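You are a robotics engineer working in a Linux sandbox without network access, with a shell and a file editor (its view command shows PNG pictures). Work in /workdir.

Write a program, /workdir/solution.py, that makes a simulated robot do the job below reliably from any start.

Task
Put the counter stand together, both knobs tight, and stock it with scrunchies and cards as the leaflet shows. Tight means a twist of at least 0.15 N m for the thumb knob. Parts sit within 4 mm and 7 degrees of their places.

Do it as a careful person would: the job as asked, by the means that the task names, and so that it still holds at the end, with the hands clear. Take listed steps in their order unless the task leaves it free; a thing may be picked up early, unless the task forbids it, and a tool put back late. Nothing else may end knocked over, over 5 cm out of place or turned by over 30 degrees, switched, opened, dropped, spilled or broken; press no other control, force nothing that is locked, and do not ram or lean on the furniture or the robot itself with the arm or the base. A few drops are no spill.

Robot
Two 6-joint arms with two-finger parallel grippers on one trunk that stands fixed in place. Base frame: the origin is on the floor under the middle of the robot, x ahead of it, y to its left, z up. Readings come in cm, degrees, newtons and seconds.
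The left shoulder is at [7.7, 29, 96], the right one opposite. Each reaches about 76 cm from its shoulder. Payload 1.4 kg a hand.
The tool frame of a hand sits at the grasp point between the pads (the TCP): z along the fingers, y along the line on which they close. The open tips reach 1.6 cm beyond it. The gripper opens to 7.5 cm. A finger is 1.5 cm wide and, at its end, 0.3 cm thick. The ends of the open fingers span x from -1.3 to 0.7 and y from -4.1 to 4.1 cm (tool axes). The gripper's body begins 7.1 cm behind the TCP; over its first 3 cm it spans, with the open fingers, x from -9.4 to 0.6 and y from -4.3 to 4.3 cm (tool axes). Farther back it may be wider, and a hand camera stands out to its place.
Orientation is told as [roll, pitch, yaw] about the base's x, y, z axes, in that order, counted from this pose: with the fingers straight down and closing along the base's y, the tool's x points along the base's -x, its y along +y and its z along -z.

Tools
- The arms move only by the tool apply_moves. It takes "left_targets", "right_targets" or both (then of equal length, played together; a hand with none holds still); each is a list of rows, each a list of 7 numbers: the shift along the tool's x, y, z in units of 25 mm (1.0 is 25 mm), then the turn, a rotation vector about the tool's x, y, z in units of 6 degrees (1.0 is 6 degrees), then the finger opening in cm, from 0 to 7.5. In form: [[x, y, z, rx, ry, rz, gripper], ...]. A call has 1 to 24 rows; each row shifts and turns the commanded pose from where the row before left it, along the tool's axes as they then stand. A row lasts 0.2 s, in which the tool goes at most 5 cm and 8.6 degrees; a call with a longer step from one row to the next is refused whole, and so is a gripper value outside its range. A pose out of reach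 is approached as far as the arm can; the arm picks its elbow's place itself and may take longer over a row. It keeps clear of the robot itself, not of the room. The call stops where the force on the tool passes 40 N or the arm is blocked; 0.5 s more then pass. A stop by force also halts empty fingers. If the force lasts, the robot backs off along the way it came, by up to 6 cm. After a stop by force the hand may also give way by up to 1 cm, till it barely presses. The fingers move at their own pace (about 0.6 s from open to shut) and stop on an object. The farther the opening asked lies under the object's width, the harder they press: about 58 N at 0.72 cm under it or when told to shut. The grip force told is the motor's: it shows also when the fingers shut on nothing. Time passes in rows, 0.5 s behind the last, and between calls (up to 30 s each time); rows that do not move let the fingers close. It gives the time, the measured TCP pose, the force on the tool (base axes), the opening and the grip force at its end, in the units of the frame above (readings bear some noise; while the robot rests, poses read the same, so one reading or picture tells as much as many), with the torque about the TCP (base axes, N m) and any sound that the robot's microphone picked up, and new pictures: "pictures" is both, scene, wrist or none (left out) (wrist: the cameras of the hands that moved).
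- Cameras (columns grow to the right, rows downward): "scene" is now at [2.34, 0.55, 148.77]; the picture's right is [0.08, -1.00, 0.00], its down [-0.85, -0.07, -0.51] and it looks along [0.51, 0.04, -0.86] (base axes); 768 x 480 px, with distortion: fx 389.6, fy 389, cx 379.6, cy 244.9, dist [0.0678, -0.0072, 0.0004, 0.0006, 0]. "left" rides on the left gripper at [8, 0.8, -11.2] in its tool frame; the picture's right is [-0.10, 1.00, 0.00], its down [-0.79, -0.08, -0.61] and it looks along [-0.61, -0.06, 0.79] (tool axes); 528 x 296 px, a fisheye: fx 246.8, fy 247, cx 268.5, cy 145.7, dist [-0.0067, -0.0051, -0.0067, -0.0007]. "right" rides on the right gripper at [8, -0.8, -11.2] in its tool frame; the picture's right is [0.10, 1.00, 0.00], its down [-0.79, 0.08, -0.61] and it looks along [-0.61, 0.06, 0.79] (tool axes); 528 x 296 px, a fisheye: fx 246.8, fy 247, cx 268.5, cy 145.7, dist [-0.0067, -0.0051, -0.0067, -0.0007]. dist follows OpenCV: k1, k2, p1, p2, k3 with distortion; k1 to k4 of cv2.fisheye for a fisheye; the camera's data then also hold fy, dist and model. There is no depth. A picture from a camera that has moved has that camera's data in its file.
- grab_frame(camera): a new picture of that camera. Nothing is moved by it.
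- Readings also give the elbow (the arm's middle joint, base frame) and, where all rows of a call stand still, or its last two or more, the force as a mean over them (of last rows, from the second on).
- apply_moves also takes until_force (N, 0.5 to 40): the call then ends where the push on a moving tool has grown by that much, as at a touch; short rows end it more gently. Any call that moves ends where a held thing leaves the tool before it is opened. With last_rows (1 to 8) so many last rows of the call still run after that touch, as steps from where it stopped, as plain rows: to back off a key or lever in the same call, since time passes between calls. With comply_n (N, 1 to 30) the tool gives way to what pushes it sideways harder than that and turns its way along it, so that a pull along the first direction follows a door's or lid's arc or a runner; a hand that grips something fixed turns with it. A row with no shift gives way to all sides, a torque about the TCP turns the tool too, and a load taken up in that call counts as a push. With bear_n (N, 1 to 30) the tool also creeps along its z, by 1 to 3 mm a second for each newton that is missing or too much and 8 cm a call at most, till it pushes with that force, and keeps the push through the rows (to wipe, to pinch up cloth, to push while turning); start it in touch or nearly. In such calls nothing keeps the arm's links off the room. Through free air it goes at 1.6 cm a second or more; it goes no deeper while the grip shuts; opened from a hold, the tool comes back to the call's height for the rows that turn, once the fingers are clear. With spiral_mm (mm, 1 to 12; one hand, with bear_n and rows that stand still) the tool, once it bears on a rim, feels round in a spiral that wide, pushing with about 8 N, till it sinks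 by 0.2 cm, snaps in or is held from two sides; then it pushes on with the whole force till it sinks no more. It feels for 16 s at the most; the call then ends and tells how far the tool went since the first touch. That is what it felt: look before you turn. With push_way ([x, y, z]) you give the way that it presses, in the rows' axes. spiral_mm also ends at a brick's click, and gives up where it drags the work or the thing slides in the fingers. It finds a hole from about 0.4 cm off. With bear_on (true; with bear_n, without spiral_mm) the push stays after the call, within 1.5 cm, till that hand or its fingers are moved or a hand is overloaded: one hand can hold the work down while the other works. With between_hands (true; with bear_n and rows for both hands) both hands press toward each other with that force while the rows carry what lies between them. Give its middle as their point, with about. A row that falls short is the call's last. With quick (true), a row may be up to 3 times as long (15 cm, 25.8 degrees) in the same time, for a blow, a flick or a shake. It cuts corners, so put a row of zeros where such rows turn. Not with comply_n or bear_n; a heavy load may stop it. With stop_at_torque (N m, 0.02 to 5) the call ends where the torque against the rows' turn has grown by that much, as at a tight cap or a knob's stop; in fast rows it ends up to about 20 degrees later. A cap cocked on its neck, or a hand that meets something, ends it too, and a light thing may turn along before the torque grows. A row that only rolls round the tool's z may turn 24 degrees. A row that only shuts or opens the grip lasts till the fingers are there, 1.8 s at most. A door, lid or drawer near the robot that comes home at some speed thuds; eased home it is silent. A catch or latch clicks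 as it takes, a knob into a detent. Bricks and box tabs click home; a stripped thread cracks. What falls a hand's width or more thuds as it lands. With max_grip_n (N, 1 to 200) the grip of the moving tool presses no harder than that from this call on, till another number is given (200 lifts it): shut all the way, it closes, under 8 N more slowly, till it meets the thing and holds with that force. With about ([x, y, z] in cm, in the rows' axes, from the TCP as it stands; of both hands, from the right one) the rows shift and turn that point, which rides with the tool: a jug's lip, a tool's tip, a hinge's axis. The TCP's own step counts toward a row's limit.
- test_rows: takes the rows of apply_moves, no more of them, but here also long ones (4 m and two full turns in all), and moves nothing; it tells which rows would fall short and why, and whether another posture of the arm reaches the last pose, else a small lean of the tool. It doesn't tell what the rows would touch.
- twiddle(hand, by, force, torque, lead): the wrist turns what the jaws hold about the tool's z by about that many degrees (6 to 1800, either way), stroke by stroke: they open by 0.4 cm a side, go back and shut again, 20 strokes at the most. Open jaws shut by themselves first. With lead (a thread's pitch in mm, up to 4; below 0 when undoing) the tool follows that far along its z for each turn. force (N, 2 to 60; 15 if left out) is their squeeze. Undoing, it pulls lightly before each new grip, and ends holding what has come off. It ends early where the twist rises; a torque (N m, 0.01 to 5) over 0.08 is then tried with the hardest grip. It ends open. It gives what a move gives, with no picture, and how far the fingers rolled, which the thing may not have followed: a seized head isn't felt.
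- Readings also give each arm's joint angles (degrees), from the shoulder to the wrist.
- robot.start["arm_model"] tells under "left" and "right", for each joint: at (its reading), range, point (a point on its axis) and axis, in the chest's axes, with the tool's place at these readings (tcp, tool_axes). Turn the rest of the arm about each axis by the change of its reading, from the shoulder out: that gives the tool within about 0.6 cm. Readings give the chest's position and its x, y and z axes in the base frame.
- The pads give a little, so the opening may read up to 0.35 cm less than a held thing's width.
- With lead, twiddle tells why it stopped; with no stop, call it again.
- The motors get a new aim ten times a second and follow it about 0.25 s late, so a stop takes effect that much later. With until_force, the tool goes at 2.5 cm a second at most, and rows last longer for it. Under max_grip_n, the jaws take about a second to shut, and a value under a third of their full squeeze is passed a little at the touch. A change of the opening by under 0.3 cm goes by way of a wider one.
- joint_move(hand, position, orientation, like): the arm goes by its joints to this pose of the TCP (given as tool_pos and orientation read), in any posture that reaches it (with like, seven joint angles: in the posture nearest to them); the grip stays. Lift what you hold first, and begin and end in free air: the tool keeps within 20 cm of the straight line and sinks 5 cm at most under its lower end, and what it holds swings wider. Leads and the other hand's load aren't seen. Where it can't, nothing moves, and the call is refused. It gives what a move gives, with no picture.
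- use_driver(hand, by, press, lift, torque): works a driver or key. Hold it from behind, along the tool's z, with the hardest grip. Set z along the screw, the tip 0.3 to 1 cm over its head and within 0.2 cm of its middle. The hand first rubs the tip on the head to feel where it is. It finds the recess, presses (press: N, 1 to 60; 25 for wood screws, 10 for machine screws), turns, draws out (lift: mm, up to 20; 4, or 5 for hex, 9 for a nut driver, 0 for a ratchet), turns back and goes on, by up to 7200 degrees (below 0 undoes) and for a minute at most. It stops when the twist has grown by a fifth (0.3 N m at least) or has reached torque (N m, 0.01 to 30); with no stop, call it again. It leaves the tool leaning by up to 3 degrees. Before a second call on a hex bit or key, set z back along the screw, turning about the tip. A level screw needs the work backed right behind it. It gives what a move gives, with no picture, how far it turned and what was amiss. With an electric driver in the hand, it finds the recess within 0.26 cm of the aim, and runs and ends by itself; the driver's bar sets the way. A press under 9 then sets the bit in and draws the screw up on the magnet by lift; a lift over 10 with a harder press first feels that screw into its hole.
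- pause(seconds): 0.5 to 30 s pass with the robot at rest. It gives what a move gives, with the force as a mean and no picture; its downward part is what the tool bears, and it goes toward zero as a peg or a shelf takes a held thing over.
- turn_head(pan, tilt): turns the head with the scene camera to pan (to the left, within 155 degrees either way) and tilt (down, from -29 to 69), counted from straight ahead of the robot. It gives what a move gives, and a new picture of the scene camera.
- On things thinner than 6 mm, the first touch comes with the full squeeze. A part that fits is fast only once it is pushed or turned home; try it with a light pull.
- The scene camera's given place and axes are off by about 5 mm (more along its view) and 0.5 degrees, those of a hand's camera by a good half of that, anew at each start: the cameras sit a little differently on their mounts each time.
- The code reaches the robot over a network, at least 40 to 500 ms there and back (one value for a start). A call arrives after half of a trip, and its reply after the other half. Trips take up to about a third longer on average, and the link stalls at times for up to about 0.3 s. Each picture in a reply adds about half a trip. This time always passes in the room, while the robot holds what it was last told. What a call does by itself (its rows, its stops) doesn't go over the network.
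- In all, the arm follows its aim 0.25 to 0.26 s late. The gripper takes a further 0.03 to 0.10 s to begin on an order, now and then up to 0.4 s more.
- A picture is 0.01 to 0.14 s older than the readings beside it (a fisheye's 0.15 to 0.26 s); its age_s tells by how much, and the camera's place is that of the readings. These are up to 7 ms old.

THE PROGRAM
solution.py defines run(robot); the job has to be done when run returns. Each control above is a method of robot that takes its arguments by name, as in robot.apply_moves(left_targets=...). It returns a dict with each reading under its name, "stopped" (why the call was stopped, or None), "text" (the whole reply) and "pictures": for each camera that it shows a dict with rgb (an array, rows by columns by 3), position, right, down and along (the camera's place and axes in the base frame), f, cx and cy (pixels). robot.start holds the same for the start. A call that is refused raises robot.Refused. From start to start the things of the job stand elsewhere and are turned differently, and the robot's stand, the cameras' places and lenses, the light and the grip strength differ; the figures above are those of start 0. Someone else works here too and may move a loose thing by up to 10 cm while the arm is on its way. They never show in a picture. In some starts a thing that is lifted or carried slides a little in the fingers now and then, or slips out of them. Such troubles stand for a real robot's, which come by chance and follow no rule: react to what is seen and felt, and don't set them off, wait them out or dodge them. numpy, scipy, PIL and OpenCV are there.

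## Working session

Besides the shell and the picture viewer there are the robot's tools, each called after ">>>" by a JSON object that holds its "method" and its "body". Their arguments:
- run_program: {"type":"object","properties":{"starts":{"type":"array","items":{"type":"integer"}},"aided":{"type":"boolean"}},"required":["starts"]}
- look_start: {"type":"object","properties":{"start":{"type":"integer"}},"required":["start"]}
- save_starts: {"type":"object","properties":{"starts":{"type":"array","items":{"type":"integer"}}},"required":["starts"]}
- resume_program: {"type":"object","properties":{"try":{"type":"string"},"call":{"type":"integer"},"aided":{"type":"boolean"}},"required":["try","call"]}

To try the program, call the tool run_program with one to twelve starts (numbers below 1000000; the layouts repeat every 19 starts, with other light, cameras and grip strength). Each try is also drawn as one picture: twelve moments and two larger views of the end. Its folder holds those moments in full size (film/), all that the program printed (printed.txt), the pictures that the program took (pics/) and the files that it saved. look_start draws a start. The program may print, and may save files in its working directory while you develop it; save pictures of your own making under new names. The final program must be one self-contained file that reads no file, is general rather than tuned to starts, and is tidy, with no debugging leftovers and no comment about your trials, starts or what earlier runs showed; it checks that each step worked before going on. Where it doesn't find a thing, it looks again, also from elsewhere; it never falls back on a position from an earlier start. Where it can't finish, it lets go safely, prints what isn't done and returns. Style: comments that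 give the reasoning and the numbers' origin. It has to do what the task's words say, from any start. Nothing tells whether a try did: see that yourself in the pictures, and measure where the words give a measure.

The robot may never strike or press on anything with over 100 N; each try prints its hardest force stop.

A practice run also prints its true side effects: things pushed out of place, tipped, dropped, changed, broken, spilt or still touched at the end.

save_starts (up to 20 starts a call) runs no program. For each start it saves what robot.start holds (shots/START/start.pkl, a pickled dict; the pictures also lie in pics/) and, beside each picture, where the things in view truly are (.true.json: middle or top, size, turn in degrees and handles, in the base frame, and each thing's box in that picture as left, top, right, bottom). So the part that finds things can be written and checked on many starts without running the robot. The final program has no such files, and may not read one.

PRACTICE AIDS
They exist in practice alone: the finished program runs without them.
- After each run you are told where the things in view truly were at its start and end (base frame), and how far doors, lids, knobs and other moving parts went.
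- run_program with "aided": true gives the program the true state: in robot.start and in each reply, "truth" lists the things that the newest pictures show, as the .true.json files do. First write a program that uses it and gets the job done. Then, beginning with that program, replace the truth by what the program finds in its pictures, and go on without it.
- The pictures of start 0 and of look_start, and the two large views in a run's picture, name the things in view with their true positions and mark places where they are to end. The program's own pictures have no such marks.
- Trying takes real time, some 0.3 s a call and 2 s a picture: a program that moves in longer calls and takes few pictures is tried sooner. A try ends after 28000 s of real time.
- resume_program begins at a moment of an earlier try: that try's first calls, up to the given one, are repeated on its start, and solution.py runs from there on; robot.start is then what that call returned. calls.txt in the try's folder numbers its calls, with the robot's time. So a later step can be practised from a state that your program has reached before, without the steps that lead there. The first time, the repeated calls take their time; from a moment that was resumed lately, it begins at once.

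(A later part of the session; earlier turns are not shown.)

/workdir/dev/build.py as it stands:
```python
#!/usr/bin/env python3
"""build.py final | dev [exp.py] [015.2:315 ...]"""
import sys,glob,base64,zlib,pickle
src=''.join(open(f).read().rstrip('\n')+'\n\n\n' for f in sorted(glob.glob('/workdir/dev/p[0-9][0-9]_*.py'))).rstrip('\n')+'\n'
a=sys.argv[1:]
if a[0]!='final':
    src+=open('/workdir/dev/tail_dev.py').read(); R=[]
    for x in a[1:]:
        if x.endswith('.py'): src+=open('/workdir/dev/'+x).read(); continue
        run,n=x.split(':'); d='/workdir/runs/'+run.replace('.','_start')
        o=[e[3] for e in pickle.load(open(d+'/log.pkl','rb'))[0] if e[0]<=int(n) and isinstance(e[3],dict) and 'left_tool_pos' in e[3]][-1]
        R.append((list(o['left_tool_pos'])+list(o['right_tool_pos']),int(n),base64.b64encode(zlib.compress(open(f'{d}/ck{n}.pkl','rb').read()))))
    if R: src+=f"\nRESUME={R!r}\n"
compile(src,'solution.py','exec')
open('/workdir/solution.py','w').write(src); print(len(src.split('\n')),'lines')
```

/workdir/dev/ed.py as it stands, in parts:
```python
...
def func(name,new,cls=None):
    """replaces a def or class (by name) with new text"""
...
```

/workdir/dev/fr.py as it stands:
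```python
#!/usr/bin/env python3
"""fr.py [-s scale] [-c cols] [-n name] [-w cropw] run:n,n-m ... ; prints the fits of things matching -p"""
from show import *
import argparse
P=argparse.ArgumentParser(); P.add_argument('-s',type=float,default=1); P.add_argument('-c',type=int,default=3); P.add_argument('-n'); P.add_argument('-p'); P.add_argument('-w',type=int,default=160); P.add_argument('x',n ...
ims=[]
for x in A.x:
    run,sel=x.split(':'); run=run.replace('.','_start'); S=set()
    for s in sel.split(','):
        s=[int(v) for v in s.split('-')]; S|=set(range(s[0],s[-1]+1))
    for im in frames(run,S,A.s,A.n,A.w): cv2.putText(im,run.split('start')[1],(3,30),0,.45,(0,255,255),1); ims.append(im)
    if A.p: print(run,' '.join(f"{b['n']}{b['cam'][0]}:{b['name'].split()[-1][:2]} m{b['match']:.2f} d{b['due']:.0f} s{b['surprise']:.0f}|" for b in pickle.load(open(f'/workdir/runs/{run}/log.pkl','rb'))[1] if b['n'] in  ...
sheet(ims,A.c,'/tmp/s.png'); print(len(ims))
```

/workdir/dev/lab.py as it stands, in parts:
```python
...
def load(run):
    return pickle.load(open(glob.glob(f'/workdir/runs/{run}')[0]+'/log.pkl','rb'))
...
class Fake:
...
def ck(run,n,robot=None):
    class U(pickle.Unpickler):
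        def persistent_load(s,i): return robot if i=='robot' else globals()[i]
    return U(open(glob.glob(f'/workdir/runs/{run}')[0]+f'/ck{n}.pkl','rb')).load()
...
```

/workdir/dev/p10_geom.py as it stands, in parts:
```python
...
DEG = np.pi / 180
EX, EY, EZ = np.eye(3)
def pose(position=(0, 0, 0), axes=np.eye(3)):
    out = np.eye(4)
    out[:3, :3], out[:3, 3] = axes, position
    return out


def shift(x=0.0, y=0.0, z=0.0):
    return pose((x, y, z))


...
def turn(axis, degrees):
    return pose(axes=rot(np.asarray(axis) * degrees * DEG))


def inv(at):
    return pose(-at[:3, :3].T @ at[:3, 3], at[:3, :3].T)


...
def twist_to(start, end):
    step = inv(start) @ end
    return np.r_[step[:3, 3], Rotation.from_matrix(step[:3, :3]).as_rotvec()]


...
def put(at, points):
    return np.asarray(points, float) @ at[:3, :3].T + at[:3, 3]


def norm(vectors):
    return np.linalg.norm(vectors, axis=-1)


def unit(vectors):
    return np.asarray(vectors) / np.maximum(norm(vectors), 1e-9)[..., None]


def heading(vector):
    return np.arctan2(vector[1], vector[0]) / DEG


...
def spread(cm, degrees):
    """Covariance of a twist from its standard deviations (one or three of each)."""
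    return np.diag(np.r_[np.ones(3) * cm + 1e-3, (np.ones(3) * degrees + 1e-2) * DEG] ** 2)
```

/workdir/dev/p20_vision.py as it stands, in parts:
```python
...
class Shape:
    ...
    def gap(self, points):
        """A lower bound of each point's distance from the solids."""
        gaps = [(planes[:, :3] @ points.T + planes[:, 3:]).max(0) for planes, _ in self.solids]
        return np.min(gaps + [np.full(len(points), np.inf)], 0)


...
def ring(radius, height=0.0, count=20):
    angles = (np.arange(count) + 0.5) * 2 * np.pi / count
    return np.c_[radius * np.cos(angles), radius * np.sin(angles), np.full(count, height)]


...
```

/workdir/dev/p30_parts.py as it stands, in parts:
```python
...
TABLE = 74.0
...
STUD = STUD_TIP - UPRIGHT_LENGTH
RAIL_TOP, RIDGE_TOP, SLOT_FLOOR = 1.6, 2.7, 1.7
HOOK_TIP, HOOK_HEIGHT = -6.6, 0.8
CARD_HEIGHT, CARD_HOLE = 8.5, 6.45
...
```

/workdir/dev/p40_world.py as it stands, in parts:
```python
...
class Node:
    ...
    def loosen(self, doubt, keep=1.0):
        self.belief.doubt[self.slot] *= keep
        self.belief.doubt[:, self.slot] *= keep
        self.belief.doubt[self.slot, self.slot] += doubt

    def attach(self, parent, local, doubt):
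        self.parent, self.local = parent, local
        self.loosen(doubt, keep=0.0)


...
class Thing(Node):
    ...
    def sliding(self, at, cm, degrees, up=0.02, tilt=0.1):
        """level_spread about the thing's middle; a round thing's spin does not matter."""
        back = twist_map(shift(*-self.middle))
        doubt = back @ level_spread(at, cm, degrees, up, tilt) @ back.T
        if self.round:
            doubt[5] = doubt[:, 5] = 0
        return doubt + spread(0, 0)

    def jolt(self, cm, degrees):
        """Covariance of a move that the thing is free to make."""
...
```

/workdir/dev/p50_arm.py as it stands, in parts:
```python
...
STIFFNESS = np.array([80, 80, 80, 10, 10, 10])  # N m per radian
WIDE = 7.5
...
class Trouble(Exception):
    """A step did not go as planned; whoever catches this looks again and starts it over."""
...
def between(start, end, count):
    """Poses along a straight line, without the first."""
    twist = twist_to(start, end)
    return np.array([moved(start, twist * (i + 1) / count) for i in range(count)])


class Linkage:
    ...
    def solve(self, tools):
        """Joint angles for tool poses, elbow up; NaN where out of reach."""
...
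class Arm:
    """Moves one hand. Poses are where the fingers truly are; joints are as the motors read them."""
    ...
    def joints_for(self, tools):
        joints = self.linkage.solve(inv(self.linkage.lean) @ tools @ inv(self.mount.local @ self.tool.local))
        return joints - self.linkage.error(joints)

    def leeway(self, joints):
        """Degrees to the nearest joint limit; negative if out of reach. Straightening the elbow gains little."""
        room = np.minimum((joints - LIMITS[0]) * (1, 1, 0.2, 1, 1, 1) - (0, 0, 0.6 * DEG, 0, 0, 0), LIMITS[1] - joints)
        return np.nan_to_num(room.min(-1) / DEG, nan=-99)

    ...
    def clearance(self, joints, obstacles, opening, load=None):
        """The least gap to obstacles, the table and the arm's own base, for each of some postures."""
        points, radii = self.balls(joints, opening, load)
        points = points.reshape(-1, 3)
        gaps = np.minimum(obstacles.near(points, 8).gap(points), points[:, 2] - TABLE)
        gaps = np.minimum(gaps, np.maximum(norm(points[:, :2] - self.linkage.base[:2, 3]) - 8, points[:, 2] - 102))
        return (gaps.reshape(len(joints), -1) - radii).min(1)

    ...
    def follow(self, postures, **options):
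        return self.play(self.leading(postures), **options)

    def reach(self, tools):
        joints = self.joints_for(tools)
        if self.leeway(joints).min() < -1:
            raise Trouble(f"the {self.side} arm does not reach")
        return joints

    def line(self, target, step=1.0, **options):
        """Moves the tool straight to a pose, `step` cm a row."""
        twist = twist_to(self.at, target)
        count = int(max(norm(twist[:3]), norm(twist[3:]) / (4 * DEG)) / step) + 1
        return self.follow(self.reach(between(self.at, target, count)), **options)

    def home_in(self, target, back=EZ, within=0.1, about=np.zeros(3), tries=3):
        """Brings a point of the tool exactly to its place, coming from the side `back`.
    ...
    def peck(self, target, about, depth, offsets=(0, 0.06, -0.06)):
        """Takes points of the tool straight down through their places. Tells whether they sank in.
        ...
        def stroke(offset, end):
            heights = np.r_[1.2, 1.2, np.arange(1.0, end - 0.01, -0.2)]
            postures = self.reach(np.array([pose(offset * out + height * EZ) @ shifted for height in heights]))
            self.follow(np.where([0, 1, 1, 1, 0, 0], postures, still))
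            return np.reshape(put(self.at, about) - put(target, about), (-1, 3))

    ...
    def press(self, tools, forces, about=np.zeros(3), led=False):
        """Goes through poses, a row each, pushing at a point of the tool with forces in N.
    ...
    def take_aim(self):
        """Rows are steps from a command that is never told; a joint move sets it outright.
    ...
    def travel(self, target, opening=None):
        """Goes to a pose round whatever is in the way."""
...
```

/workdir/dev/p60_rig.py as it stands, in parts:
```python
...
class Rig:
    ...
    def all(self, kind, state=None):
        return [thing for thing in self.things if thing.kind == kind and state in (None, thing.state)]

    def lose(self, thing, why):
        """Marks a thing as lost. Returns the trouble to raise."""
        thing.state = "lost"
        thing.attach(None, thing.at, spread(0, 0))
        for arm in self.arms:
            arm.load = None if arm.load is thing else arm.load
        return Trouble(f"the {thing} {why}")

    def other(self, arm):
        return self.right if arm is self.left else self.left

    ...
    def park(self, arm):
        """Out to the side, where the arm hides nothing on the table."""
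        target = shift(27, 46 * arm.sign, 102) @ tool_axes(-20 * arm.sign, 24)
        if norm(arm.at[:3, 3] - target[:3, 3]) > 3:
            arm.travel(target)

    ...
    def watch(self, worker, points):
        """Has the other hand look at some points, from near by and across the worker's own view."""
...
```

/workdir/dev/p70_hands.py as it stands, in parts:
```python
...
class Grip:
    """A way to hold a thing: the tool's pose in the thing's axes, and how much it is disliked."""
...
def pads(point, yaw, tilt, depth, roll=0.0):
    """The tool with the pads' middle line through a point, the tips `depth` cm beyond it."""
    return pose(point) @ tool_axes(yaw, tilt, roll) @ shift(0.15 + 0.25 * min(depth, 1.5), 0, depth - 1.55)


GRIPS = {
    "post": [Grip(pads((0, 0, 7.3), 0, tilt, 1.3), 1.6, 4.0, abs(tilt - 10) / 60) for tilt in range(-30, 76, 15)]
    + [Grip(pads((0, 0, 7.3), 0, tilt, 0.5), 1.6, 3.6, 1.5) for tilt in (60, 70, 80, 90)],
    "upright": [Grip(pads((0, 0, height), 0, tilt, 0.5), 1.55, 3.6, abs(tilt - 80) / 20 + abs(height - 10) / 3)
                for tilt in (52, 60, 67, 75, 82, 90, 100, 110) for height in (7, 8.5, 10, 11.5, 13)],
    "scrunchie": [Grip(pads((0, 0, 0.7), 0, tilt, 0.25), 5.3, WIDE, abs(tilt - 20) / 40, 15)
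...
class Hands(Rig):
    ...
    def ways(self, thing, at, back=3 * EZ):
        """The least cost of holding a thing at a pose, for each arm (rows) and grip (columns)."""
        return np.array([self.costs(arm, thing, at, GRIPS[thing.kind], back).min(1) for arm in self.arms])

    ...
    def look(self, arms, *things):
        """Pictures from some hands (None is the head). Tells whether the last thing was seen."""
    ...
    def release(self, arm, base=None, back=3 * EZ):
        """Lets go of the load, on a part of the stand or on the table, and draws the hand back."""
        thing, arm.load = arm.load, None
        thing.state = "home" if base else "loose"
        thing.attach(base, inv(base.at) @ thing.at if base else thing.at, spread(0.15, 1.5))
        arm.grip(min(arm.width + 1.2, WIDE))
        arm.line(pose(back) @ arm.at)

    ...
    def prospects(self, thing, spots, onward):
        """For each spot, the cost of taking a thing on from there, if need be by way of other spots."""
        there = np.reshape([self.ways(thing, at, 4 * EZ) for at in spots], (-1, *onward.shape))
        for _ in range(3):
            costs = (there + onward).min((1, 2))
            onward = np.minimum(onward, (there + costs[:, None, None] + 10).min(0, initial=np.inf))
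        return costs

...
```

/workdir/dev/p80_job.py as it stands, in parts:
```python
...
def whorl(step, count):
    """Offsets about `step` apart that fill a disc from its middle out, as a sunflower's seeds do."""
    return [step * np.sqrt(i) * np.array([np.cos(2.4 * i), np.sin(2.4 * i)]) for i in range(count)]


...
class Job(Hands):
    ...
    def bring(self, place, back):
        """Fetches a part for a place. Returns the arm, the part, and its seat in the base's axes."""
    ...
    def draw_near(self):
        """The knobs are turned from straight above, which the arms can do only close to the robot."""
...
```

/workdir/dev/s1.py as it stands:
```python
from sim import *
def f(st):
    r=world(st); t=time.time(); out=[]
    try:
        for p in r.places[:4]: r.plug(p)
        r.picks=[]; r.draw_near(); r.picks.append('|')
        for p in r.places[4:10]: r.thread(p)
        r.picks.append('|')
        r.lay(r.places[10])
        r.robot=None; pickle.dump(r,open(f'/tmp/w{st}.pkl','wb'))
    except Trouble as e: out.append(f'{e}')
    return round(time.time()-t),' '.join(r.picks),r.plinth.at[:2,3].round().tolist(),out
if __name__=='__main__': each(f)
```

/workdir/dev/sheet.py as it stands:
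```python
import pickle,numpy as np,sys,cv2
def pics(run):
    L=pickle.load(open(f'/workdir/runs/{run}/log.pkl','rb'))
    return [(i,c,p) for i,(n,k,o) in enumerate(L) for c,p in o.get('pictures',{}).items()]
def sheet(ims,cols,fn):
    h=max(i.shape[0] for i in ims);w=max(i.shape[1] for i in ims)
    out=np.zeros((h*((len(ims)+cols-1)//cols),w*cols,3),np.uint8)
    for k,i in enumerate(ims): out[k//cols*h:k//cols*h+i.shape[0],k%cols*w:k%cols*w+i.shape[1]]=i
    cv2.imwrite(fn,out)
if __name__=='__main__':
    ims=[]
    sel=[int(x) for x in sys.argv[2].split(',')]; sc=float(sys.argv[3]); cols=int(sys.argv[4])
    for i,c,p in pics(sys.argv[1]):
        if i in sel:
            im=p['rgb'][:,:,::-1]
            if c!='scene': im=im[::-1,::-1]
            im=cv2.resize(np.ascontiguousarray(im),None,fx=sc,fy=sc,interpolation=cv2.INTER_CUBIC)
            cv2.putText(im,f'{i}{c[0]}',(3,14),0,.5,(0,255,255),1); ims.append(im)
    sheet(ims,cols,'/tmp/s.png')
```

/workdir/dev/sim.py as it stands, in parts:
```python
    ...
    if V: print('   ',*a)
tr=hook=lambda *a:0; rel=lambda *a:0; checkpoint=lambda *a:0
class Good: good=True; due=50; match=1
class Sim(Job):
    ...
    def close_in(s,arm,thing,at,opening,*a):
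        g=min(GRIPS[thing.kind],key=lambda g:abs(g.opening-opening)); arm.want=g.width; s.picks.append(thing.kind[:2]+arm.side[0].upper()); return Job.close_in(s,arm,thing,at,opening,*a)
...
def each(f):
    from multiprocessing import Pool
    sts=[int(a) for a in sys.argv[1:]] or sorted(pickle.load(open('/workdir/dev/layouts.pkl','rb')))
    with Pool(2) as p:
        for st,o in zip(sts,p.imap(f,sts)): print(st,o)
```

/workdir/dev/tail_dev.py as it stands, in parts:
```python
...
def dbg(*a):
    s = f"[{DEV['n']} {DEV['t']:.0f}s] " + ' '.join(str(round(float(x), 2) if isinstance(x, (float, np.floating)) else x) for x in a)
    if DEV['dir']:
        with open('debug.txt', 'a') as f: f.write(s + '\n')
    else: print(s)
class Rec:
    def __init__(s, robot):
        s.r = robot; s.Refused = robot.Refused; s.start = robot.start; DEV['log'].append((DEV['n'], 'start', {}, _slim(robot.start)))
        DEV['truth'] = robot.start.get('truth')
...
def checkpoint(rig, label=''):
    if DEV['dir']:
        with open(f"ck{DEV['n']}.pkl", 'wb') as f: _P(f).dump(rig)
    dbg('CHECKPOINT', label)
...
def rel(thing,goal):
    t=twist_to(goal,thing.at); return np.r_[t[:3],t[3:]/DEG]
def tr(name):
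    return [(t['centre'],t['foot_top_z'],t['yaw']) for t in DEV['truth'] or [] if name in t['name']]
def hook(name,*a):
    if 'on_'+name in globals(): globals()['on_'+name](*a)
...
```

```bash
cd /workdir/dev; ./E <<'E'
sub('''            if arm.load and arm.width < 0.5 * arm.hold.width - 0.2:
''','''            if arm.load and (arm.width < 0.5 * arm.hold.width - 0.2 or "left the tool" in reply["text"]):
''')
sub('''    def __init__(self, at, width, opening, cost=0.0, force=200):
        self.at, self.width, self.opening, self.cost, self.force = at, width, opening, cost, force
''','''    def __init__(self, at, width, opening, cost=0.0, force=200, let_go=1.2):
        self.at, self.width, self.opening, self.cost, self.force = at, width, opening, cost, force
        self.let_go = let_go  # how far the fingers open at the end
''')
sub('''             for y in (-5.2, 0, 5.2) for yaw in (-90, 90) for tilt in (-15, 0, 15, 30)],
''','''             for y in (-5.2, 0, 5.2) for yaw in (-90, 90) for tilt in (-15, 0, 15, 30)],
    "header": [Grip(pads((0, y, 5.0), 90, tilt, 1.0), 0.2, 2.2, abs(y) / 3) for y in (0, -3) for tilt in (25, 32, 40, 48)],
    "card": [Grip(pads((0, 0, 7.3), 0, tilt, 0.8), 4.4, 6.0, abs(tilt - 35) / 10, 20, 0.5) for tilt in (20, 28, 35, 45, 55)],
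''')
sub('''grip.cost + 4, grip.force) for grip in choices]''','''grip.cost + 4, grip.force, grip.let_go) for grip in choices]''')
sub('''min(arm.hold.width + 1.2, WIDE))
        costs''','''arm.hold.width + arm.hold.let_go)
        costs''')
sub('''        arm.grip(min(arm.width + 1.2, WIDE))
        arm.line(pose(back) @ arm.at)''','''        arm.grip(min(arm.width + arm.hold.let_go, WIDE))
        arm.line(pose(back) @ arm.at)''')
sub('''        small = [other for other in self.things if other.state == "loose" and other.kind in ("upright", "scrunchie", "knob")]
''','''        small = self.all("card", "home") + sum((self.all(kind, "loose") for kind in ("upright", "scrunchie", "knob")), [])
''')
sub('''        self.thing = None

    @property
    def at(self):
        return self.base.at @ self.local
''','''        self.thing, self.fast = None, kind != "knob"

    @property
    def at(self):
        return self.base.at @ self.local
''')
sub('''        return self.thing is not None and self.thing.state == "home"
''','''        return self.thing is not None and self.thing.state == "home"

    @property
    def done(self):
        return self.filled and self.fast
''')
sub('''    def recover(self):''','''    def stroke(self, arm, place, grip):
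        """The headings, 7 degrees apart, of the longest clockwise turn that an arm can give a knob."""
        yaws = np.arange(360, -360, -7)
        tools = np.array([[place.at @ shift(z=up) @ turn(EZ, yaw) @ grip for yaw in yaws] for up in (0, 2.1)])
        fine = arm.leeway(arm.joints_for(tools)).min(0) > 3
        return max(np.split(yaws, np.flatnonzero(~fine)), key=len)[1:]

    def start_knob(self, place):
        """Sets a knob on its stud and turns it under a light push, till the thread has it."""
        proud = STUD - RAIL_TOP
        arm, knob, _ = self.bring(place, (proud + 1.5) * EZ)
        yaws = self.stroke(arm, place, inv(knob.local))
        dbg('stroke', arm.side, len(yaws), arm.hold.cost)
        self.park(self.other(arm))

        def over(up, yaw, aside=(0, 0)):
            return place.at @ shift(*aside, proud + up) @ turn(EZ, yaw) @ inv(knob.local)

        def offset():
            knob.loosen(knob.jolt(0.1, 3))
            self.rail.loosen(spread((0.15, 0.15, 0.02), 0.3))
            self.look([arm], knob)
            dbg('knob', (inv(place.at) @ knob.at)[:3, 3], tr('knob')[:1])
            return (inv(place.at) @ knob.at)[:3, 3]

        arm.travel(over(1.3, yaws[0]))
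        offset()
        for aside in whorl(0.1, 5):
            arm.line(over(0.6, yaws[0]), 0.3)
            offset()
            arm.peck(over(0, yaws[0], aside), knob.local[:3, 3], 0.5, (0,))
            touch = (inv(place.at) @ knob.at)[2, 3]
            arm.press([over(-0.2, yaw, aside) for yaw in yaws], -3 * EZ, knob.local[:3, 3], led=True)
            *off, height = offset()
            if norm(off) < 0.5 and height < max(touch, proud) - 0.1:
                self.release(arm, self.rail, 2 * EZ)
                knob.attach(self.rail, place.local @ shift(z=0.5), spread(0.05, 0.5))
                return
            arm.follow(arm.reach(np.array([over(-0.1, yaw) for yaw in yaws[::-1] + 3])))
        raise Trouble(f"the {place.name} does not take the thread")

    def screw(self, place):
        """Turns a knob down, stroke by stroke, till it is tight.

        That takes six turns, and then the twist grows by 0.0075 N m a degree. The joints'
        friction reads as a twist too, so what counts is the rise over the free turns.
        """
        if not place.filled:
            self.start_knob(place)
        knob, grip = place.thing, pads((0, 0, 1.65), 0, 14, 0.8)
        arm = max(self.arms, key=lambda arm: len(self.stroke(arm, place, grip)))
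        yaws = self.stroke(arm, place, grip)
        self.park(self.other(arm))
        self.rail.loosen(spread((0.2, 0.2, 0.02), 0.3))
        self.close_in(arm, knob, inv(knob.local) @ place.local @ turn(EZ, yaws[0]) @ grip, 4.0, 0.6 * EZ)
        tools = np.array([place.at @ turn(EZ, yaw) @ grip for yaw in yaws])
        felt, twist = [0.08], 0.0
        for _ in range(10 * 360 // np.ptp(yaws)):
            arm.grip(0, max_grip_n=200)
            if abs(arm.width - 2.45) > 0.4:
                raise self.lose(knob, "is not on its stud")
            done = 1
            while done < len(tools) and twist < TIGHT:
                count = 3 if twist < 0.1 else 1
                arm.press(tools[done:done + count], -1.5 * EZ, led=True)
                felt.append(arm.twist())
                done, twist = done + count, felt[-1] - min(np.median(felt), 0.15)
            dbg('felt', np.array(felt[-8:]), twist_to(tools[min(done, len(tools)) - 1], arm.at)[:3])
            arm.press([arm.at] * 2, 0 * EZ)
            arm.grip(4.0)
            if twist >= TIGHT:
                place.fast = True
                knob.attach(self.rail, place.local, spread(0.03, 0.3))
                arm.line(arm.at @ shift(z=-2.5))
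                return
            arm.take_aim()
            arm.follow(arm.reach(tools[::-1]))
        raise Trouble(f"the {place.name} does not get tight")

    def slide_rack(self, end):
        """Slides the rack to a pose by the foot of a card, which is pushed down so that it stays in its slot."""
        twist, arm = twist_to(self.rack.at, end), self.nearest(self.rack)
        track = between(self.rack.at, end, int(max(norm(twist[:3]) / 0.3, norm(twist[3:]) / (1.5 * DEG))) + 2)
        options = []
        for card, tilt in itertools.product(self.all("card", "loose"), (25, 35, 45)):
            grip = pads((0, 0, 2.6), 0, tilt, 0.7)
            joints = arm.joints_for(track @ card.local @ grip)
            if card.parent and arm.clearance(joints[:1], self.solids([card]), 6)[0] > 0.1:
                options.append((min(arm.leeway(joints).min(), 10) - tilt / 100, card, grip))
        if not options:
            raise Trouble("the rack cannot be moved")
        _, card, grip = max(options, key=lambda option: option[0])
        self.close_in(arm, card, grip, 6.0, -(card.at @ grip)[:3, 2])
        arm.grip(0, max_grip_n=30)
        tools = track @ card.local @ grip
        arm.press(tools, 3 * unit(np.gradient(tools[:, :3, 3], axis=0)) - 3.5 * EZ, led=True)
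        dbg('slid', card, twist[:2], twist[5] / DEG, (arm.at - tools[-1])[:3, 3], arm.force)
        arm.press([arm.at] * 2, -EZ)
        at = arm.at @ inv(card.local @ grip)
        at = shift(*at[:2, 3], TABLE) @ turn(EZ, heading(at[:, 0]))
        self.rack.attach(None, at, self.rack.sliding(at, 0.6, 3))
        arm.grip(6.0)
        arm.line(arm.at @ shift(z=-4))
        if not self.look([arm], self.rack):
            raise self.lose(self.rack, "did not follow the hand")
        dbg('rack', rel(self.rack, end), tr('card'))

    def present_header(self, header, onward):
        """The nearest pose of the rack at which the fingers can take the header flat between them."""
        arm, rack = self.nearest(self.rack), self.rack
        obstacles = self.solids([thing for thing in self.things if rack in (thing, thing.parent)])
        least = min(obstacles.gap(put(rack.at, rack.skin)).min() - 0.1, 2)
        grips = np.array([grip.at for grip, cost in zip(GRIPS["header"], onward[self.arms.index(arm)]) if cost < np.inf])
        moves = itertools.product(range(-20, 5), range(-8, 9), range(-60, 21, 4))
        for x, y, yaw in sorted(moves, key=lambda move: norm(np.multiply(move, (1, 1, 0.25)))) if len(grips) else ():
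            end = shift(x, y) @ rack.at @ turn(EZ, yaw)
            # The soft arm may leave the rack a little short of where it is sent.
            short = shift(x=1) @ end @ turn(EZ, 3) @ header.local
            if (arm.leeway(arm.joints_for(np.array([short @ grips, shift(z=4) @ short @ grips]))).min(0).max() > 3
                    and self.table.gap(put(end, rack.skin)).max() < -1
                    and min(obstacles.gap(put(at, rack.skin)).min() for at in between(rack.at, end, 6)) > least):
                return end
        raise Trouble("the header is out of reach")

    def crown(self, place):
        """Stands the header in the rail's slot: one corner first, along to the slot's end, and then level."""
        header, = self.all("header")
        onward = self.ways(header, place.at, 2.5 * EZ)
        for _ in range(3):
            if header.parent is self.rack and (self.ways(header, header.at, 4 * EZ) + onward).min() == np.inf:
                self.rack_stood = self.rack.at if self.rack_stood is None else self.rack_stood
                self.slide_rack(self.present_header(header, onward))
        checkpoint(self, 'presented')
        arm, header, seat = self.bring(place, 2.5 * EZ)
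        depth, corner = RIDGE_TOP - SLOT_FLOOR, np.array([0, -7 * arm.sign, 0])

        def dipped(slant, inset, up):
            return (place.at @ pose(corner + (0, inset * arm.sign, depth + up)) @ turn(EX, slant * arm.sign)
                    @ pose(-corner) @ inv(header.local))

        def heights():
            """Looks how far the two lower corners are above the slot's floor."""
            header.loosen(header.jolt(0.1, 2))
            self.rail.loosen(spread((0.1, 0.1, 0.02), 0.3))
            if not self.look(eyes, header):
                raise self.lose(header, "is not in the fingers")
            dbg('header', rel(header, place.at), tr('header'), tr('rail'))
            return put(inv(place.at) @ header.at, [corner, -corner])[:, 2]

        arm.line(dipped(6, 0.8, 1.2))
        eyes = [arm] + (self.watch(arm, put(place.at, [(0, -4, 0), (0, 4, 0), (0, 0, 4)])) or [None])
        for _ in range(4):
            heights()
            arm.line(dipped(6, 0.8, 0.8), 0.3)
            heights()
            if arm.peck(dipped(6, 0.8, 0), put(header.local, corner), 0.7, np.array([0, 1, -1, 2, -2, 3, -3]) * 0.08):
                arm.line(dipped(6, -0.15, -0.6), 0.15)
                arm.line(dipped(0, -0.15, -0.7), 0.15)
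                arm.line(dipped(0, 0, -depth), 0.15)
                if heights().max() < depth - 0.3:
                    self.release(arm, self.rail, -3 * arm.at[:3, 2])
                    header.attach(self.rail, seat, spread(0.1, 2))
                    if heights().max() > 0.35:
                        raise self.lose(header, "is not down in its slot")
                    return
            arm.line(dipped(6, 0.8, 1.2), 0.3)
        raise Trouble("the header does not go into its slot")

    def hang(self, place):
        """Threads a card onto its hook from the front, and lets it down at the hook's middle."""
        run = place.local[0, 3] - HOOK_TIP
        arm, card, seat = self.bring(place, -(run + 2) * place.at[:3, 0])

        def before(out, up=0.0):
            return place.at @ shift(-out, 0, up) @ inv(card.local)

        def offset():
            """Looks where the card's hole is, from its place on the hook."""
            card.loosen(card.jolt(0.1, 3))
            self.rail.loosen(spread((0.1, 0.1, 0.02), 0.3))
            self.look(eyes, card)
            dbg('card', rel(card, place.at), put(inv(place.at) @ card.at, CARD_HOLE * EZ) - CARD_HOLE * EZ)
            return put(inv(place.at) @ card.at, CARD_HOLE * EZ) - CARD_HOLE * EZ

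        eyes = [arm] + self.watch(arm, put(place.at, [(-run, 0, 3), (2, 0, 7)]))
        for _ in range(4):
            offset()
            arm.line(before(run + 1), 0.5)
            offset()
            arm.take_aim()
            arm.home_in(before(run + 0.3), -place.at[:3, 0], about=put(card.local, CARD_HOLE * EZ))
            arm.line(before(run - 1.2), 0.3)
            out, *off = offset()
            if out > 0.6 - run and norm(off) < 0.55:
                arm.line(before(0, -0.2), 0.3)
                offset()
                self.release(arm, self.rail, -3 * arm.at[:3, 2])
                card.attach(self.rail, seat @ shift(z=-0.3), spread(0.3, 4))
                if not self.look(eyes, card):
                    raise self.lose(card, "is not on its hook")
                dbg('hung', rel(card, place.at), tr('hang'))
                return
            arm.line(before(run + 1.5), 0.3)
        raise Trouble(f"the {place.name} does not go onto its hook")

    def recover(self):''')
func('work','''
    def work(self):
        steps = {"post": self.plug, "upright": self.plug, "scrunchie": self.thread, "rail": self.lay,
                 "knob": self.screw, "header": self.crown, "card": self.hang}
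        setbacks = {place: 0 for place in self.places}
        upset = False
        while True:
            place = next((place for place in self.places if not place.done), None)
            if place is None or setbacks[place] > 1:
                return
            try:
                if upset:
                    upset = False
                    self.recover()
                    continue
                checkpoint(self, place.name)
                if place.kind in ("scrunchie", "rail"):
                    self.draw_near()
                if place.kind == "card":
                    self.return_rack()
                steps[place.kind](place)
            except (Trouble, self.robot.Refused) as trouble:
                dbg('TROUBLE', trouble)
                setbacks[place] += 1
                upset = True
''')
sub('''    def crown(self, place):''','''    def return_rack(self):
        for _ in range(3 * (self.rack_stood is not None)):
            off = twist_to(self.rack_stood, self.rack.at)
            if norm(off[:3]) > 2 or norm(off[3:]) > 10 * DEG:
                self.slide_rack(self.rack_stood)
        self.rack_stood = None

    def crown(self, place):''')
sub('''        self.rail, = self.all("rail")
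''','''        self.rail, = self.all("rail")
        self.rack_stood = None
''')
sub('''WORK_SPOT = (39, 2)
''','''WORK_SPOT = (39, 2)
TIGHT = 0.26  # N m: the task's 0.15, and twice the scatter of the readings on top
''')
sub('''    def solids(self, but=()):''','''    def nearest(self, thing):
        return min(self.arms, key=lambda arm: norm(thing.centre - arm.linkage.base[:3, 3]))

    def solids(self, but=()):''')
sub('''        arm = min(self.arms, key=lambda arm: norm(ring.centre - arm.linkage.base[:3, 3]))
''','''        arm = self.nearest(ring)
''')
sub('''    def grip(self, opening, **options):''','''    def twist(self):
        """N m against a clockwise turn: the mean of what is told and of how far the last joint is wound up."""
        return (self.torque[2] + STIFFNESS[5] * (self.linkage.solve(self.aim) - self.linkage.read)[5]) / 2

    def grip(self, opening, **options):''')
E
cat >> tail_dev.py <<'E'
Job.rack_stood=None
def on_restored(job):
    for p in job.places:
        if 'fast' not in vars(p): p.fast=p.kind!='knob'
    for a in job.arms:
        if a.hold and 'let_go' not in vars(a.hold): a.hold.let_go=1.2
E
cat > s2.py <<'E'
from sim import *
Arm.twist=lambda s:0.5
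def f(st):
    r=pickle.load(open(f'/tmp/w{st}.pkl','rb')); r.robot=Fake(); r.rack_stood=None; t=time.time(); out=[]; r.picks=[]
    sl=r.slide_rack
    def slide(e): w=twist_to(r.rack.at,e); r.picks.append(f'({w[0]:.0f},{w[1]:.0f},{w[5]/DEG:.0f})'); sl(e)
    r.slide_rack=slide
    try:
        for p in r.places[11:13]: r.screw(p)
        r.picks.append('|'); r.crown(r.places[13]); r.return_rack(); r.picks.append('|')
        for p in r.places[14:]: r.hang(p)
    except Trouble as e: out.append(f'{e}'+(traceback.format_exc() if V else ''))
    return round(time.time()-t),' '.join(r.picks),out
if __name__=='__main__': each(f)
E
OMP_NUM_THREADS=1 python3 s2.py
```

```text
multiprocessing.pool.RemoteTraceback: 
"""
Traceback (most recent call last):
  File "/workdir/dev/s2.py", line 9, in f
    for p in r.places[11:13]: r.screw(p)
                              ~~~~~~~^^^
  File "/workdir/dev/p80_job.py", line 364, in screw
    self.start_knob(place)
    ~~~~~~~~~~~~~~~^^^^^^^
  File "/workdir/dev/p80_job.py", line 326, in start_knob
    arm, knob, _ = self.bring(place, (proud + 1.5) * EZ)
                   ~~~~~~~~~~^^^^^^^^^^^^^^^^^^^^^^^^^^^
  File "/workdir/dev/p80_job.py", line 72, in bring
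    arm, spin = self.fetch(things, place.at, back)
                ~~~~~~~~~~^^^^^^^^^^^^^^^^^^^^^^^^
  File "/workdir/dev/p70_hands.py", line 201, in fetch
    self.pick(things[np.argmin(costs)], onward)
    ~~~~~~~~~^^^^^^^^^^^^^^^^^^^^^^^^^^^^^^^^^^
  File "/workdir/dev/p70_hands.py", line 97, in pick
    self.close_in(arm, thing, spin @ grip.at, grip.opening)
    ~~~~~~~~~~~~~^^^^^^^^^^^^^^^^^^^^^^^^^^^^^^^^^^^^^^^^^^
  File "/workdir/dev/sim.py", line 19, in close_in
    g=min(GRIPS[thing.kind],key=lambda g:abs(g.opening-opening)); arm.want=g.width; s.picks.append(thing.kind[:2]+arm.side[0].upper()); return Job.close_in(s,arm,thing,at,opening,*a)
                                                                                                                                               ~~~~~~~~~~~~^^^^^^^^^^^^^^^^^^^^^^^^^^^
  File "/workdir/dev/p70_hands.py", line 80, in close_in
    arm.travel(pose(4 * back) @ thing.at @ at, opening)
    ~~~~~~~~~~^^^^^^^^^^^^^^^^^^^^^^^^^^^^^^^^^^^^^^^^^
  File "/workdir/dev/p50_arm.py", line 391, in travel
    self.take_aim()
    ~~~~~~~~~~~~~^^
  File "/workdir/dev/p50_arm.py", line 339, in take_aim
    if self.stale > 100:
       ^^^^^^^^^^
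AttributeError: 'Arm' object has no attribute 'stale'
"""

The above exception was the direct cause of the following exception:

Traceback (most recent call last):
  File "/workdir/dev/s2.py", line 14, in <module>
    if __name__=='__main__': each(f)
                             ~~~~^^^
  File "/workdir/dev/sim.py", line 42, in each
    for st,o in zip(sts,p.imap(f,sts)): print(st,o)
                ~~~^^^^^^^^^^^^^^^^^^^
AttributeError: 'Arm' object has no attribute 'stale'
```

```bash
cd /workdir/dev; export OMP_NUM_THREADS=1; python3 s1.py | grep -v '\[\]$'; python3 s2.py 2>&1 | tail -20
```

```text
0 (13, 'raR knR upL upR poL poR | scL scL scL scL scL scL | raR', [38.0, 0.0], [])
1 (10, 'raL scL knL poL poR | scL scL scL scL scL scL scL | raL', [40.0, 2.0], [])
2 (9, 'raR knR poL poR | scL scL scL scL scL scL scL scL | raR', [40.0, 2.0], [])
3 (8, 'raR poL poR | scL scL scL scL scL scL scL scL | raR', [40.0, 2.0], [])
4 (8, 'raR poL poR | scL scL scL scL scL scL | raR', [40.0, 2.0], [])
5 (8, 'raR poL poR | scL scL scL scL scL scL | raR', [40.0, 2.0], [])
6 (8, 'raR poL poR | scL scL scL scL scL scL | raR', [38.0, 4.0], [])
7 (14, 'raR poL poR | scL scL scL scL scL scL | raR', [40.0, 2.0], [])
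8 (12, 'raR knR poL poR | scL scL scL scL scL scL | raR', [40.0, 2.0], [])
9 (10, 'raL scL poL poR | scL scL scL scL scL scL scL | raL', [38.0, 4.0], [])
10 (13, 'raR knR upL upR upL upR | scL scL scL scL scL scL scL | raR', [40.0, 2.0], [])
11 (9, 'raR poL poR | scL scL scL scL scL scL scL | raR', [40.0, 2.0], [])
12 (9, 'raR knL poL poR | scL scL scL scL scL scL | raR', [40.0, 2.0], [])
13 (8, 'raL poL poR | scL scL scL scL scL scL | raL', [38.0, 4.0], [])
14 (8, 'raR poL poR | scL scL scL scL scL scL | raR', [38.0, 4.0], [])
15 (10, 'raR scL knR knR poL poR | scL scL scL scL scL scL scL scL | raR', [38.0, 4.0], [])
16 (14, 'raR scL poL poR | scL scL scL scL scL scL scL | raR', [40.0, 2.0], [])
17 (10, 'raR poL poR | scL scL scL scL scL scL scL | raR', [36.0, 6.0], [])
18 (12, 'raR knR poL poR | scL scL scL scL scL scL scL scL | raR', [40.0, 2.0], [])
Still running in the background as job /tmp/bash_jobs.1000/683e85c5776b (pid 5660).
```

```bash
kill -- -$(cat /tmp/bash_jobs.1000/683e85c5776b/pid); cd /workdir/dev; export OMP_NUM_THREADS=1; V=1 timeout -s INT 60 python3 -c "
from s2 import *
print(f(16))" 2>&1 | cut -c1-160 | tail -24
```

```text
Traceback (most recent call last):
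  File "<string>", line 3, in <module>
    print(f(16))
          ~^^^^
  File "/workdir/dev/s2.py", line 9, in f
    for p in r.places[11:13]: r.screw(p)
                              ~~~~~~~^^^
  File "/workdir/dev/p80_job.py", line 364, in screw
    self.start_knob(place)
    ~~~~~~~~~~~~~~~^^^^^^^
  File "/workdir/dev/p80_job.py", line 342, in start_knob
    offset()
    ~~~~~~^^
  File "/workdir/dev/p80_job.py", line 338, in offset
    dbg('knob', (inv(place.at) @ knob.at)[:3, 3], tr('knob')[:1])
                                                  ~~~~~~~~~~^^^^
TypeError: 'int' object is not subscriptable
    stroke right 7 7.0
```

```bash
cd /workdir/dev; export OMP_NUM_THREADS=1; sed -i 's/^tr=hook=lambda \*a:0;/tr=hook=lambda *a:[];/' sim.py; ./E <<'E'
sub('''force=200, let_go=1.2):
        self.at, self.width, self.opening, self.cost, self.force = at, width, opening, cost, force
        self.let_go = let_go  # how far the fingers open at the end
''','''force=200, let_go=1.2, relay=False):
        self.at, self.width, self.opening, self.cost, self.force = at, width, opening, cost, force
        self.let_go = let_go  # how far the fingers open at the end
        self.relay = relay  # good only for moving the thing about the table
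''')
sub('''grip.cost + 4, grip.force, grip.let_go) for grip in choices]''','''grip.cost + 4, grip.force, grip.let_go, grip.relay)
                for grip in choices]''')
sub('''abs(tilt - 14) / 3, 30)''','''abs(tilt - 14) / 3, 30, relay=tilt > 25)''')
sub('''            onward = self.ways(things[0], goal, back)
''','''            onward = self.ways_home(things[0], goal, back)
''')
sub('''self.prospects(thing, spots, self.ways(thing, place.at))''','''self.prospects(thing, spots, self.ways_home(thing, place.at))''')
sub('''    def best_spin(self''','''    def ways_home(self, thing, at, back=3 * EZ):
        return np.where([grip.relay for grip in GRIPS[thing.kind]], np.inf, self.ways(thing, at, back))

    def best_spin(self''')
E
V=1 timeout -s INT 100 python3 -c "
from s2 import *
print(f(16))" 2>&1 | cut -c1-160 | tail -24
```

```text
    header 0 [] []
    slid orange card [6.09 2.54] 32.23954107844588 [-0.    0.12  0.03] [ 0.3 -1.  -0.9]
    rack 0 []
    card 0 [-4.68  0.08  0.04]
    card 0 [-3.7   0.05  0.03]
    card 0 [-1.5   0.06  0.03]
    card 0 [-0.1   0.06 -0.17]
    hung 0 []
    card 0 [-4.68  0.06  0.04]
    card 0 [-3.69  0.05  0.03]
    card 0 [-1.49  0.06  0.03]
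    card 0 [-0.09  0.06 -0.17]
    hung 0 []
    card 0 [-4.69  0.08  0.04]
    card 0 [-3.69  0.08  0.04]
    card 0 [-1.49  0.09  0.04]
    card 0 [-0.09  0.09 -0.16]
    hung 0 []
    card 0 [-4.69  0.08  0.02]
    card 0 [-3.67  0.05  0.02]
    card 0 [-1.47  0.06  0.02]
    card 0 [-0.08  0.07 -0.18]
    hung 0 []
(7, 'knR knL knL knR knR | (-7,1,-32) caR heR (6,3,32) caR | caR caR caR caR', [])
```

```bash
cd /workdir/dev; export OMP_NUM_THREADS=1; (timeout 500 python3 s2.py > /tmp/s2.txt 2>&1 &) ; ./build.py dev 023.16:341
```

```text
2230 lines
```

>>> {"method": "resume_program", "body": {"try": "023_start16", "call": 341, "aided": true}}

```text
start 16: the program ran to its end; ended at 669 s after 18 calls; force stops 0; side effects: peg rail is still touched; picture: runs/032_start16/film.png
truly, at the start (base frame, cm): stand plinth middle [64.5, -5.6, 75.3], turned -92.0 degrees; stand upright middle [33.5, 4.1, 74.8], turned 97.0 degrees; scrunchie post middle [54.3, 7.3, 78.4], turned -97.0 degrees; stand upright middle [44.6, 9.4, 74.8], turned 97.0 degrees; scrunchie post middle [49.6, -3.2, 78.4], turned -61.0 degrees; hook rail middle [41.9, -19.6, 75.3], turned -87.0 degrees; header card middle [69.6, -43.2, 77.6], turned -105.0 degrees; hang card middle [60.2, -45.1, 78.8], turned -105.0 degrees; hang card middle [56.0, -35.3, 78.8], turned -105.0 degrees; hang card middle [53.8, -43.4, 78.8], turned -105.0 degrees; hang card middle [62.3, -37.0, 78.8], turned -105.0 degrees; stand scrunchie middle [58.6, 30.4, 74.7], turned 115.0 degrees; stand scrunchie middle [45.9, 28.5, 74.7], turned 168.0 degrees; stand scrunchie middle [73.4, 25.6, 74.7], turned -55.0 degrees; stand scrunchie middle [68.9, 41.0, 74.7], turned -155.0 degrees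; stand scrunchie middle [44.0, 40.6, 74.7], turned 54.0 degrees
truly, at the end (base frame, cm): stand plinth middle [40.1, 1.4, 75.3], turned -92.0 degrees; stand upright middle [43.5, 12.8, 83.4], turned -2.0 degrees; scrunchie post middle [39.2, 18.9, 79.2], turned -91.0 degrees; stand upright middle [42.5, -10.2, 84.0], turned -2.0 degrees; scrunchie post middle [37.7, -16.2, 79.2], turned -76.0 degrees; hook rail middle [40.3, 1.5, 91.1], turned -92.0 degrees; header card middle [69.6, -43.2, 77.6], turned -105.0 degrees; hang card middle [60.2, -45.1, 78.8], turned -105.0 degrees; hang card middle [56.0, -35.3, 78.8], turned -105.0 degrees; hang card middle [53.8, -43.4, 78.8], turned -105.0 degrees; hang card middle [62.3, -37.0, 78.8], turned -105.0 degrees; stand scrunchie middle [39.3, 18.8, 77.3], turned 83.0 degrees; stand scrunchie middle [39.5, 18.8, 78.7], turned 137.0 degrees; stand scrunchie middle [38.0, -16.2, 80.1], turned -79.0 degrees; stand scrunchie middle [38.0, -16.3, 77.3], turned 158.0 degrees; stand scrunchie middle [37.9, -16.2, 78.7], turned 7.0 degrees
```

```bash
cat /tmp/s2.txt; cd /workdir/runs; d=$(ls | tail -1); echo $d; grep -v rehearsed $d/debug.txt | cut -c1-200 | head -120
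```

```text
0 (17, 'knR knL knL knR knR knR | (-5,2,-32) caR heR (5,1,32) caR | caR caR caR caR', [])
1 (3, 'knL knL knR knR | (-2,-0,-8) caR heR (2,1,8) caR | caR caR caR caR', [])
2 (12, 'knR knL knL knR knR knR | (-3,0,-8) caR heR (3,1,8) caR | caR caR caR caR', [])
3 (7, 'knL knL knR knR | (-5,-1,-4) caR heR (5,1,4) caR | caR caR caR caR', [])
4 (6, 'knL knL knR knR | (-7,3,-4) caR heR (7,-2,4) caR | caR caR caR caR', [])
5 (6, 'knL knL knR knR | (-2,-0,-24) caR heR (2,1,24) caR | caR caR caR caR', [])
6 (11, 'knR knL knL knR knR knR | (-7,1,-8) caR heR (7,0,8) caR | caR caR caR caR', [])
7 (8, 'knR knL knL knR knR | (-4,3,-32) caR heR (5,-0,32) caR | caR caR caR caR', [])
8 (2, 'knL', ['no free way for the left arm'])
9 (5, 'knR knL', ['no free way for the right arm'])
10 (8, 'knR knL knL knR knR | heR | caR caR caR caR', [])
11 (11, 'knR knL knL knR knR | (-5,0,-4) caR heR (5,-0,4) caR | caR caR caR caR', [])
12 (9, 'knL knL knR knR | (-12,6,-24) caR heR (13,-0,24) caR | caR caR caR caR', [])
13 (7, 'knR knL knL knR knR | heR | caR caR caR caR', [])
14 (11, 'knR knL knL knR knR | (-6,-2,-20) caR heR (5,3,20) caR | caR caR caR caR', [])
15 (5, 'knR knL', ['no free way for the right arm'])
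16 (8, 'knR knL knL knR knR | (-7,1,-32) caR heR (6,3,32) caR | caR caR caR caR', [])
17 (3, 'knL', ['no free way for the left arm'])
18 (9, 'knL knL knR knR | (-4,1,-4) caR heR (4,-1,4) caR | caR caR caR caR', [])
032_start16
[341 0s] CHECKPOINT left pink knob
[357 664s] TROUBLE no free way for the right arm
[359 669s] TROUBLE no free way for the right arm
[359 669s] CHECKPOINT end
[359 669s] cpu 5.78
```

```bash
cd /workdir/dev; export OMP_NUM_THREADS=1; python3 - <<'E'
from lab import *
r=ck('032_start16',341); print([t.at[:3,3] for t in r.all('knob')])
for n,name,k,o in load('032_start16')[0]: print(n,name,len(k.get('right_targets',[])),o.get('right_tool_pos'),o.get('right_orientation'),o.get('left_tool_pos'))
E
ls ../runs/032_start16/film; python3 fr.py -s 1 -c 2 032.16:341-359
```

```text
[array([ 42.49, -36.5 ,  74.  ]), array([ 40.13, -52.34,  74.  ])]
341 start 0 [42.95, 0.6, 94.17] [2.3, -31.4, 87.8] [36.3, 18.51, 97.0]
342 joint_move 0 [42.96, 0.6, 94.14] [2.3, -31.3, 87.8] [36.29, 18.51, 97.0]
343 apply_moves 19 [41.06, -36.75, 79.78] [1.2, -11.5, -15.8] [36.28, 18.5, 96.99]
344 grab_frame 0 None None None
345 apply_moves 3 [41.01, -36.76, 78.95] [1.2, -11.7, -15.8] [36.27, 18.5, 96.99]
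346 apply_moves 7 [40.99, -36.83, 77.95] [1.4, -11.6, -15.9] [36.27, 18.5, 96.99]
347 apply_moves 7 [40.82, -36.89, 77.58] [1.2, -11.2, -16.0] [36.27, 18.5, 96.98]
348 grab_frame 0 None None None
349 apply_moves 5 [40.79, -36.71, 75.79] [1.3, -11.2, -15.6] [36.26, 18.49, 96.98]
350 apply_moves 1 [40.7, -36.72, 75.71] [1.4, -11.2, -15.6] [36.26, 18.49, 96.98]
351 apply_moves 4 [40.77, -36.68, 78.77] [1.3, -11.2, -15.4] [36.26, 18.49, 96.98]
352 apply_moves 24 [78.31, -23.54, 88.71] [34.0, -64.6, -53.2] [36.25, 18.49, 96.98]
353 apply_moves 14 [50.98, -5.42, 78.63] [0.2, -10.8, -0.5] [36.21, 18.49, 96.97]
354 grab_frame 0 None None None
355 apply_moves 7 [51.1, -5.39, 76.17] [0.9, -10.2, -0.6] [36.21, 18.49, 96.97]
356 apply_moves 1 [51.13, -5.38, 76.17] [0.9, -10.3, -0.6] [36.21, 18.49, 96.97]
357 apply_moves 4 [50.94, -5.29, 78.76] [0.7, -10.0, -0.2] [36.21, 18.49, 96.97]
358 joint_move 0 [50.96, -5.28, 78.8] [0.7, -10.1, -0.1] [36.22, 18.52, 96.96]
359 apply_moves 0 [50.99, -5.28, 78.82] [0.7, -10.1, -0.1] [27.58, 45.77, 101.9]
00_630s.png
01_630s.png
02_630s.png
03_664s.png
04_664s.png
05_664s.png
06_664s.png
07_664s.png
08_664s.png
09_669s.png
10_669s.png
11_669s.png
4
```

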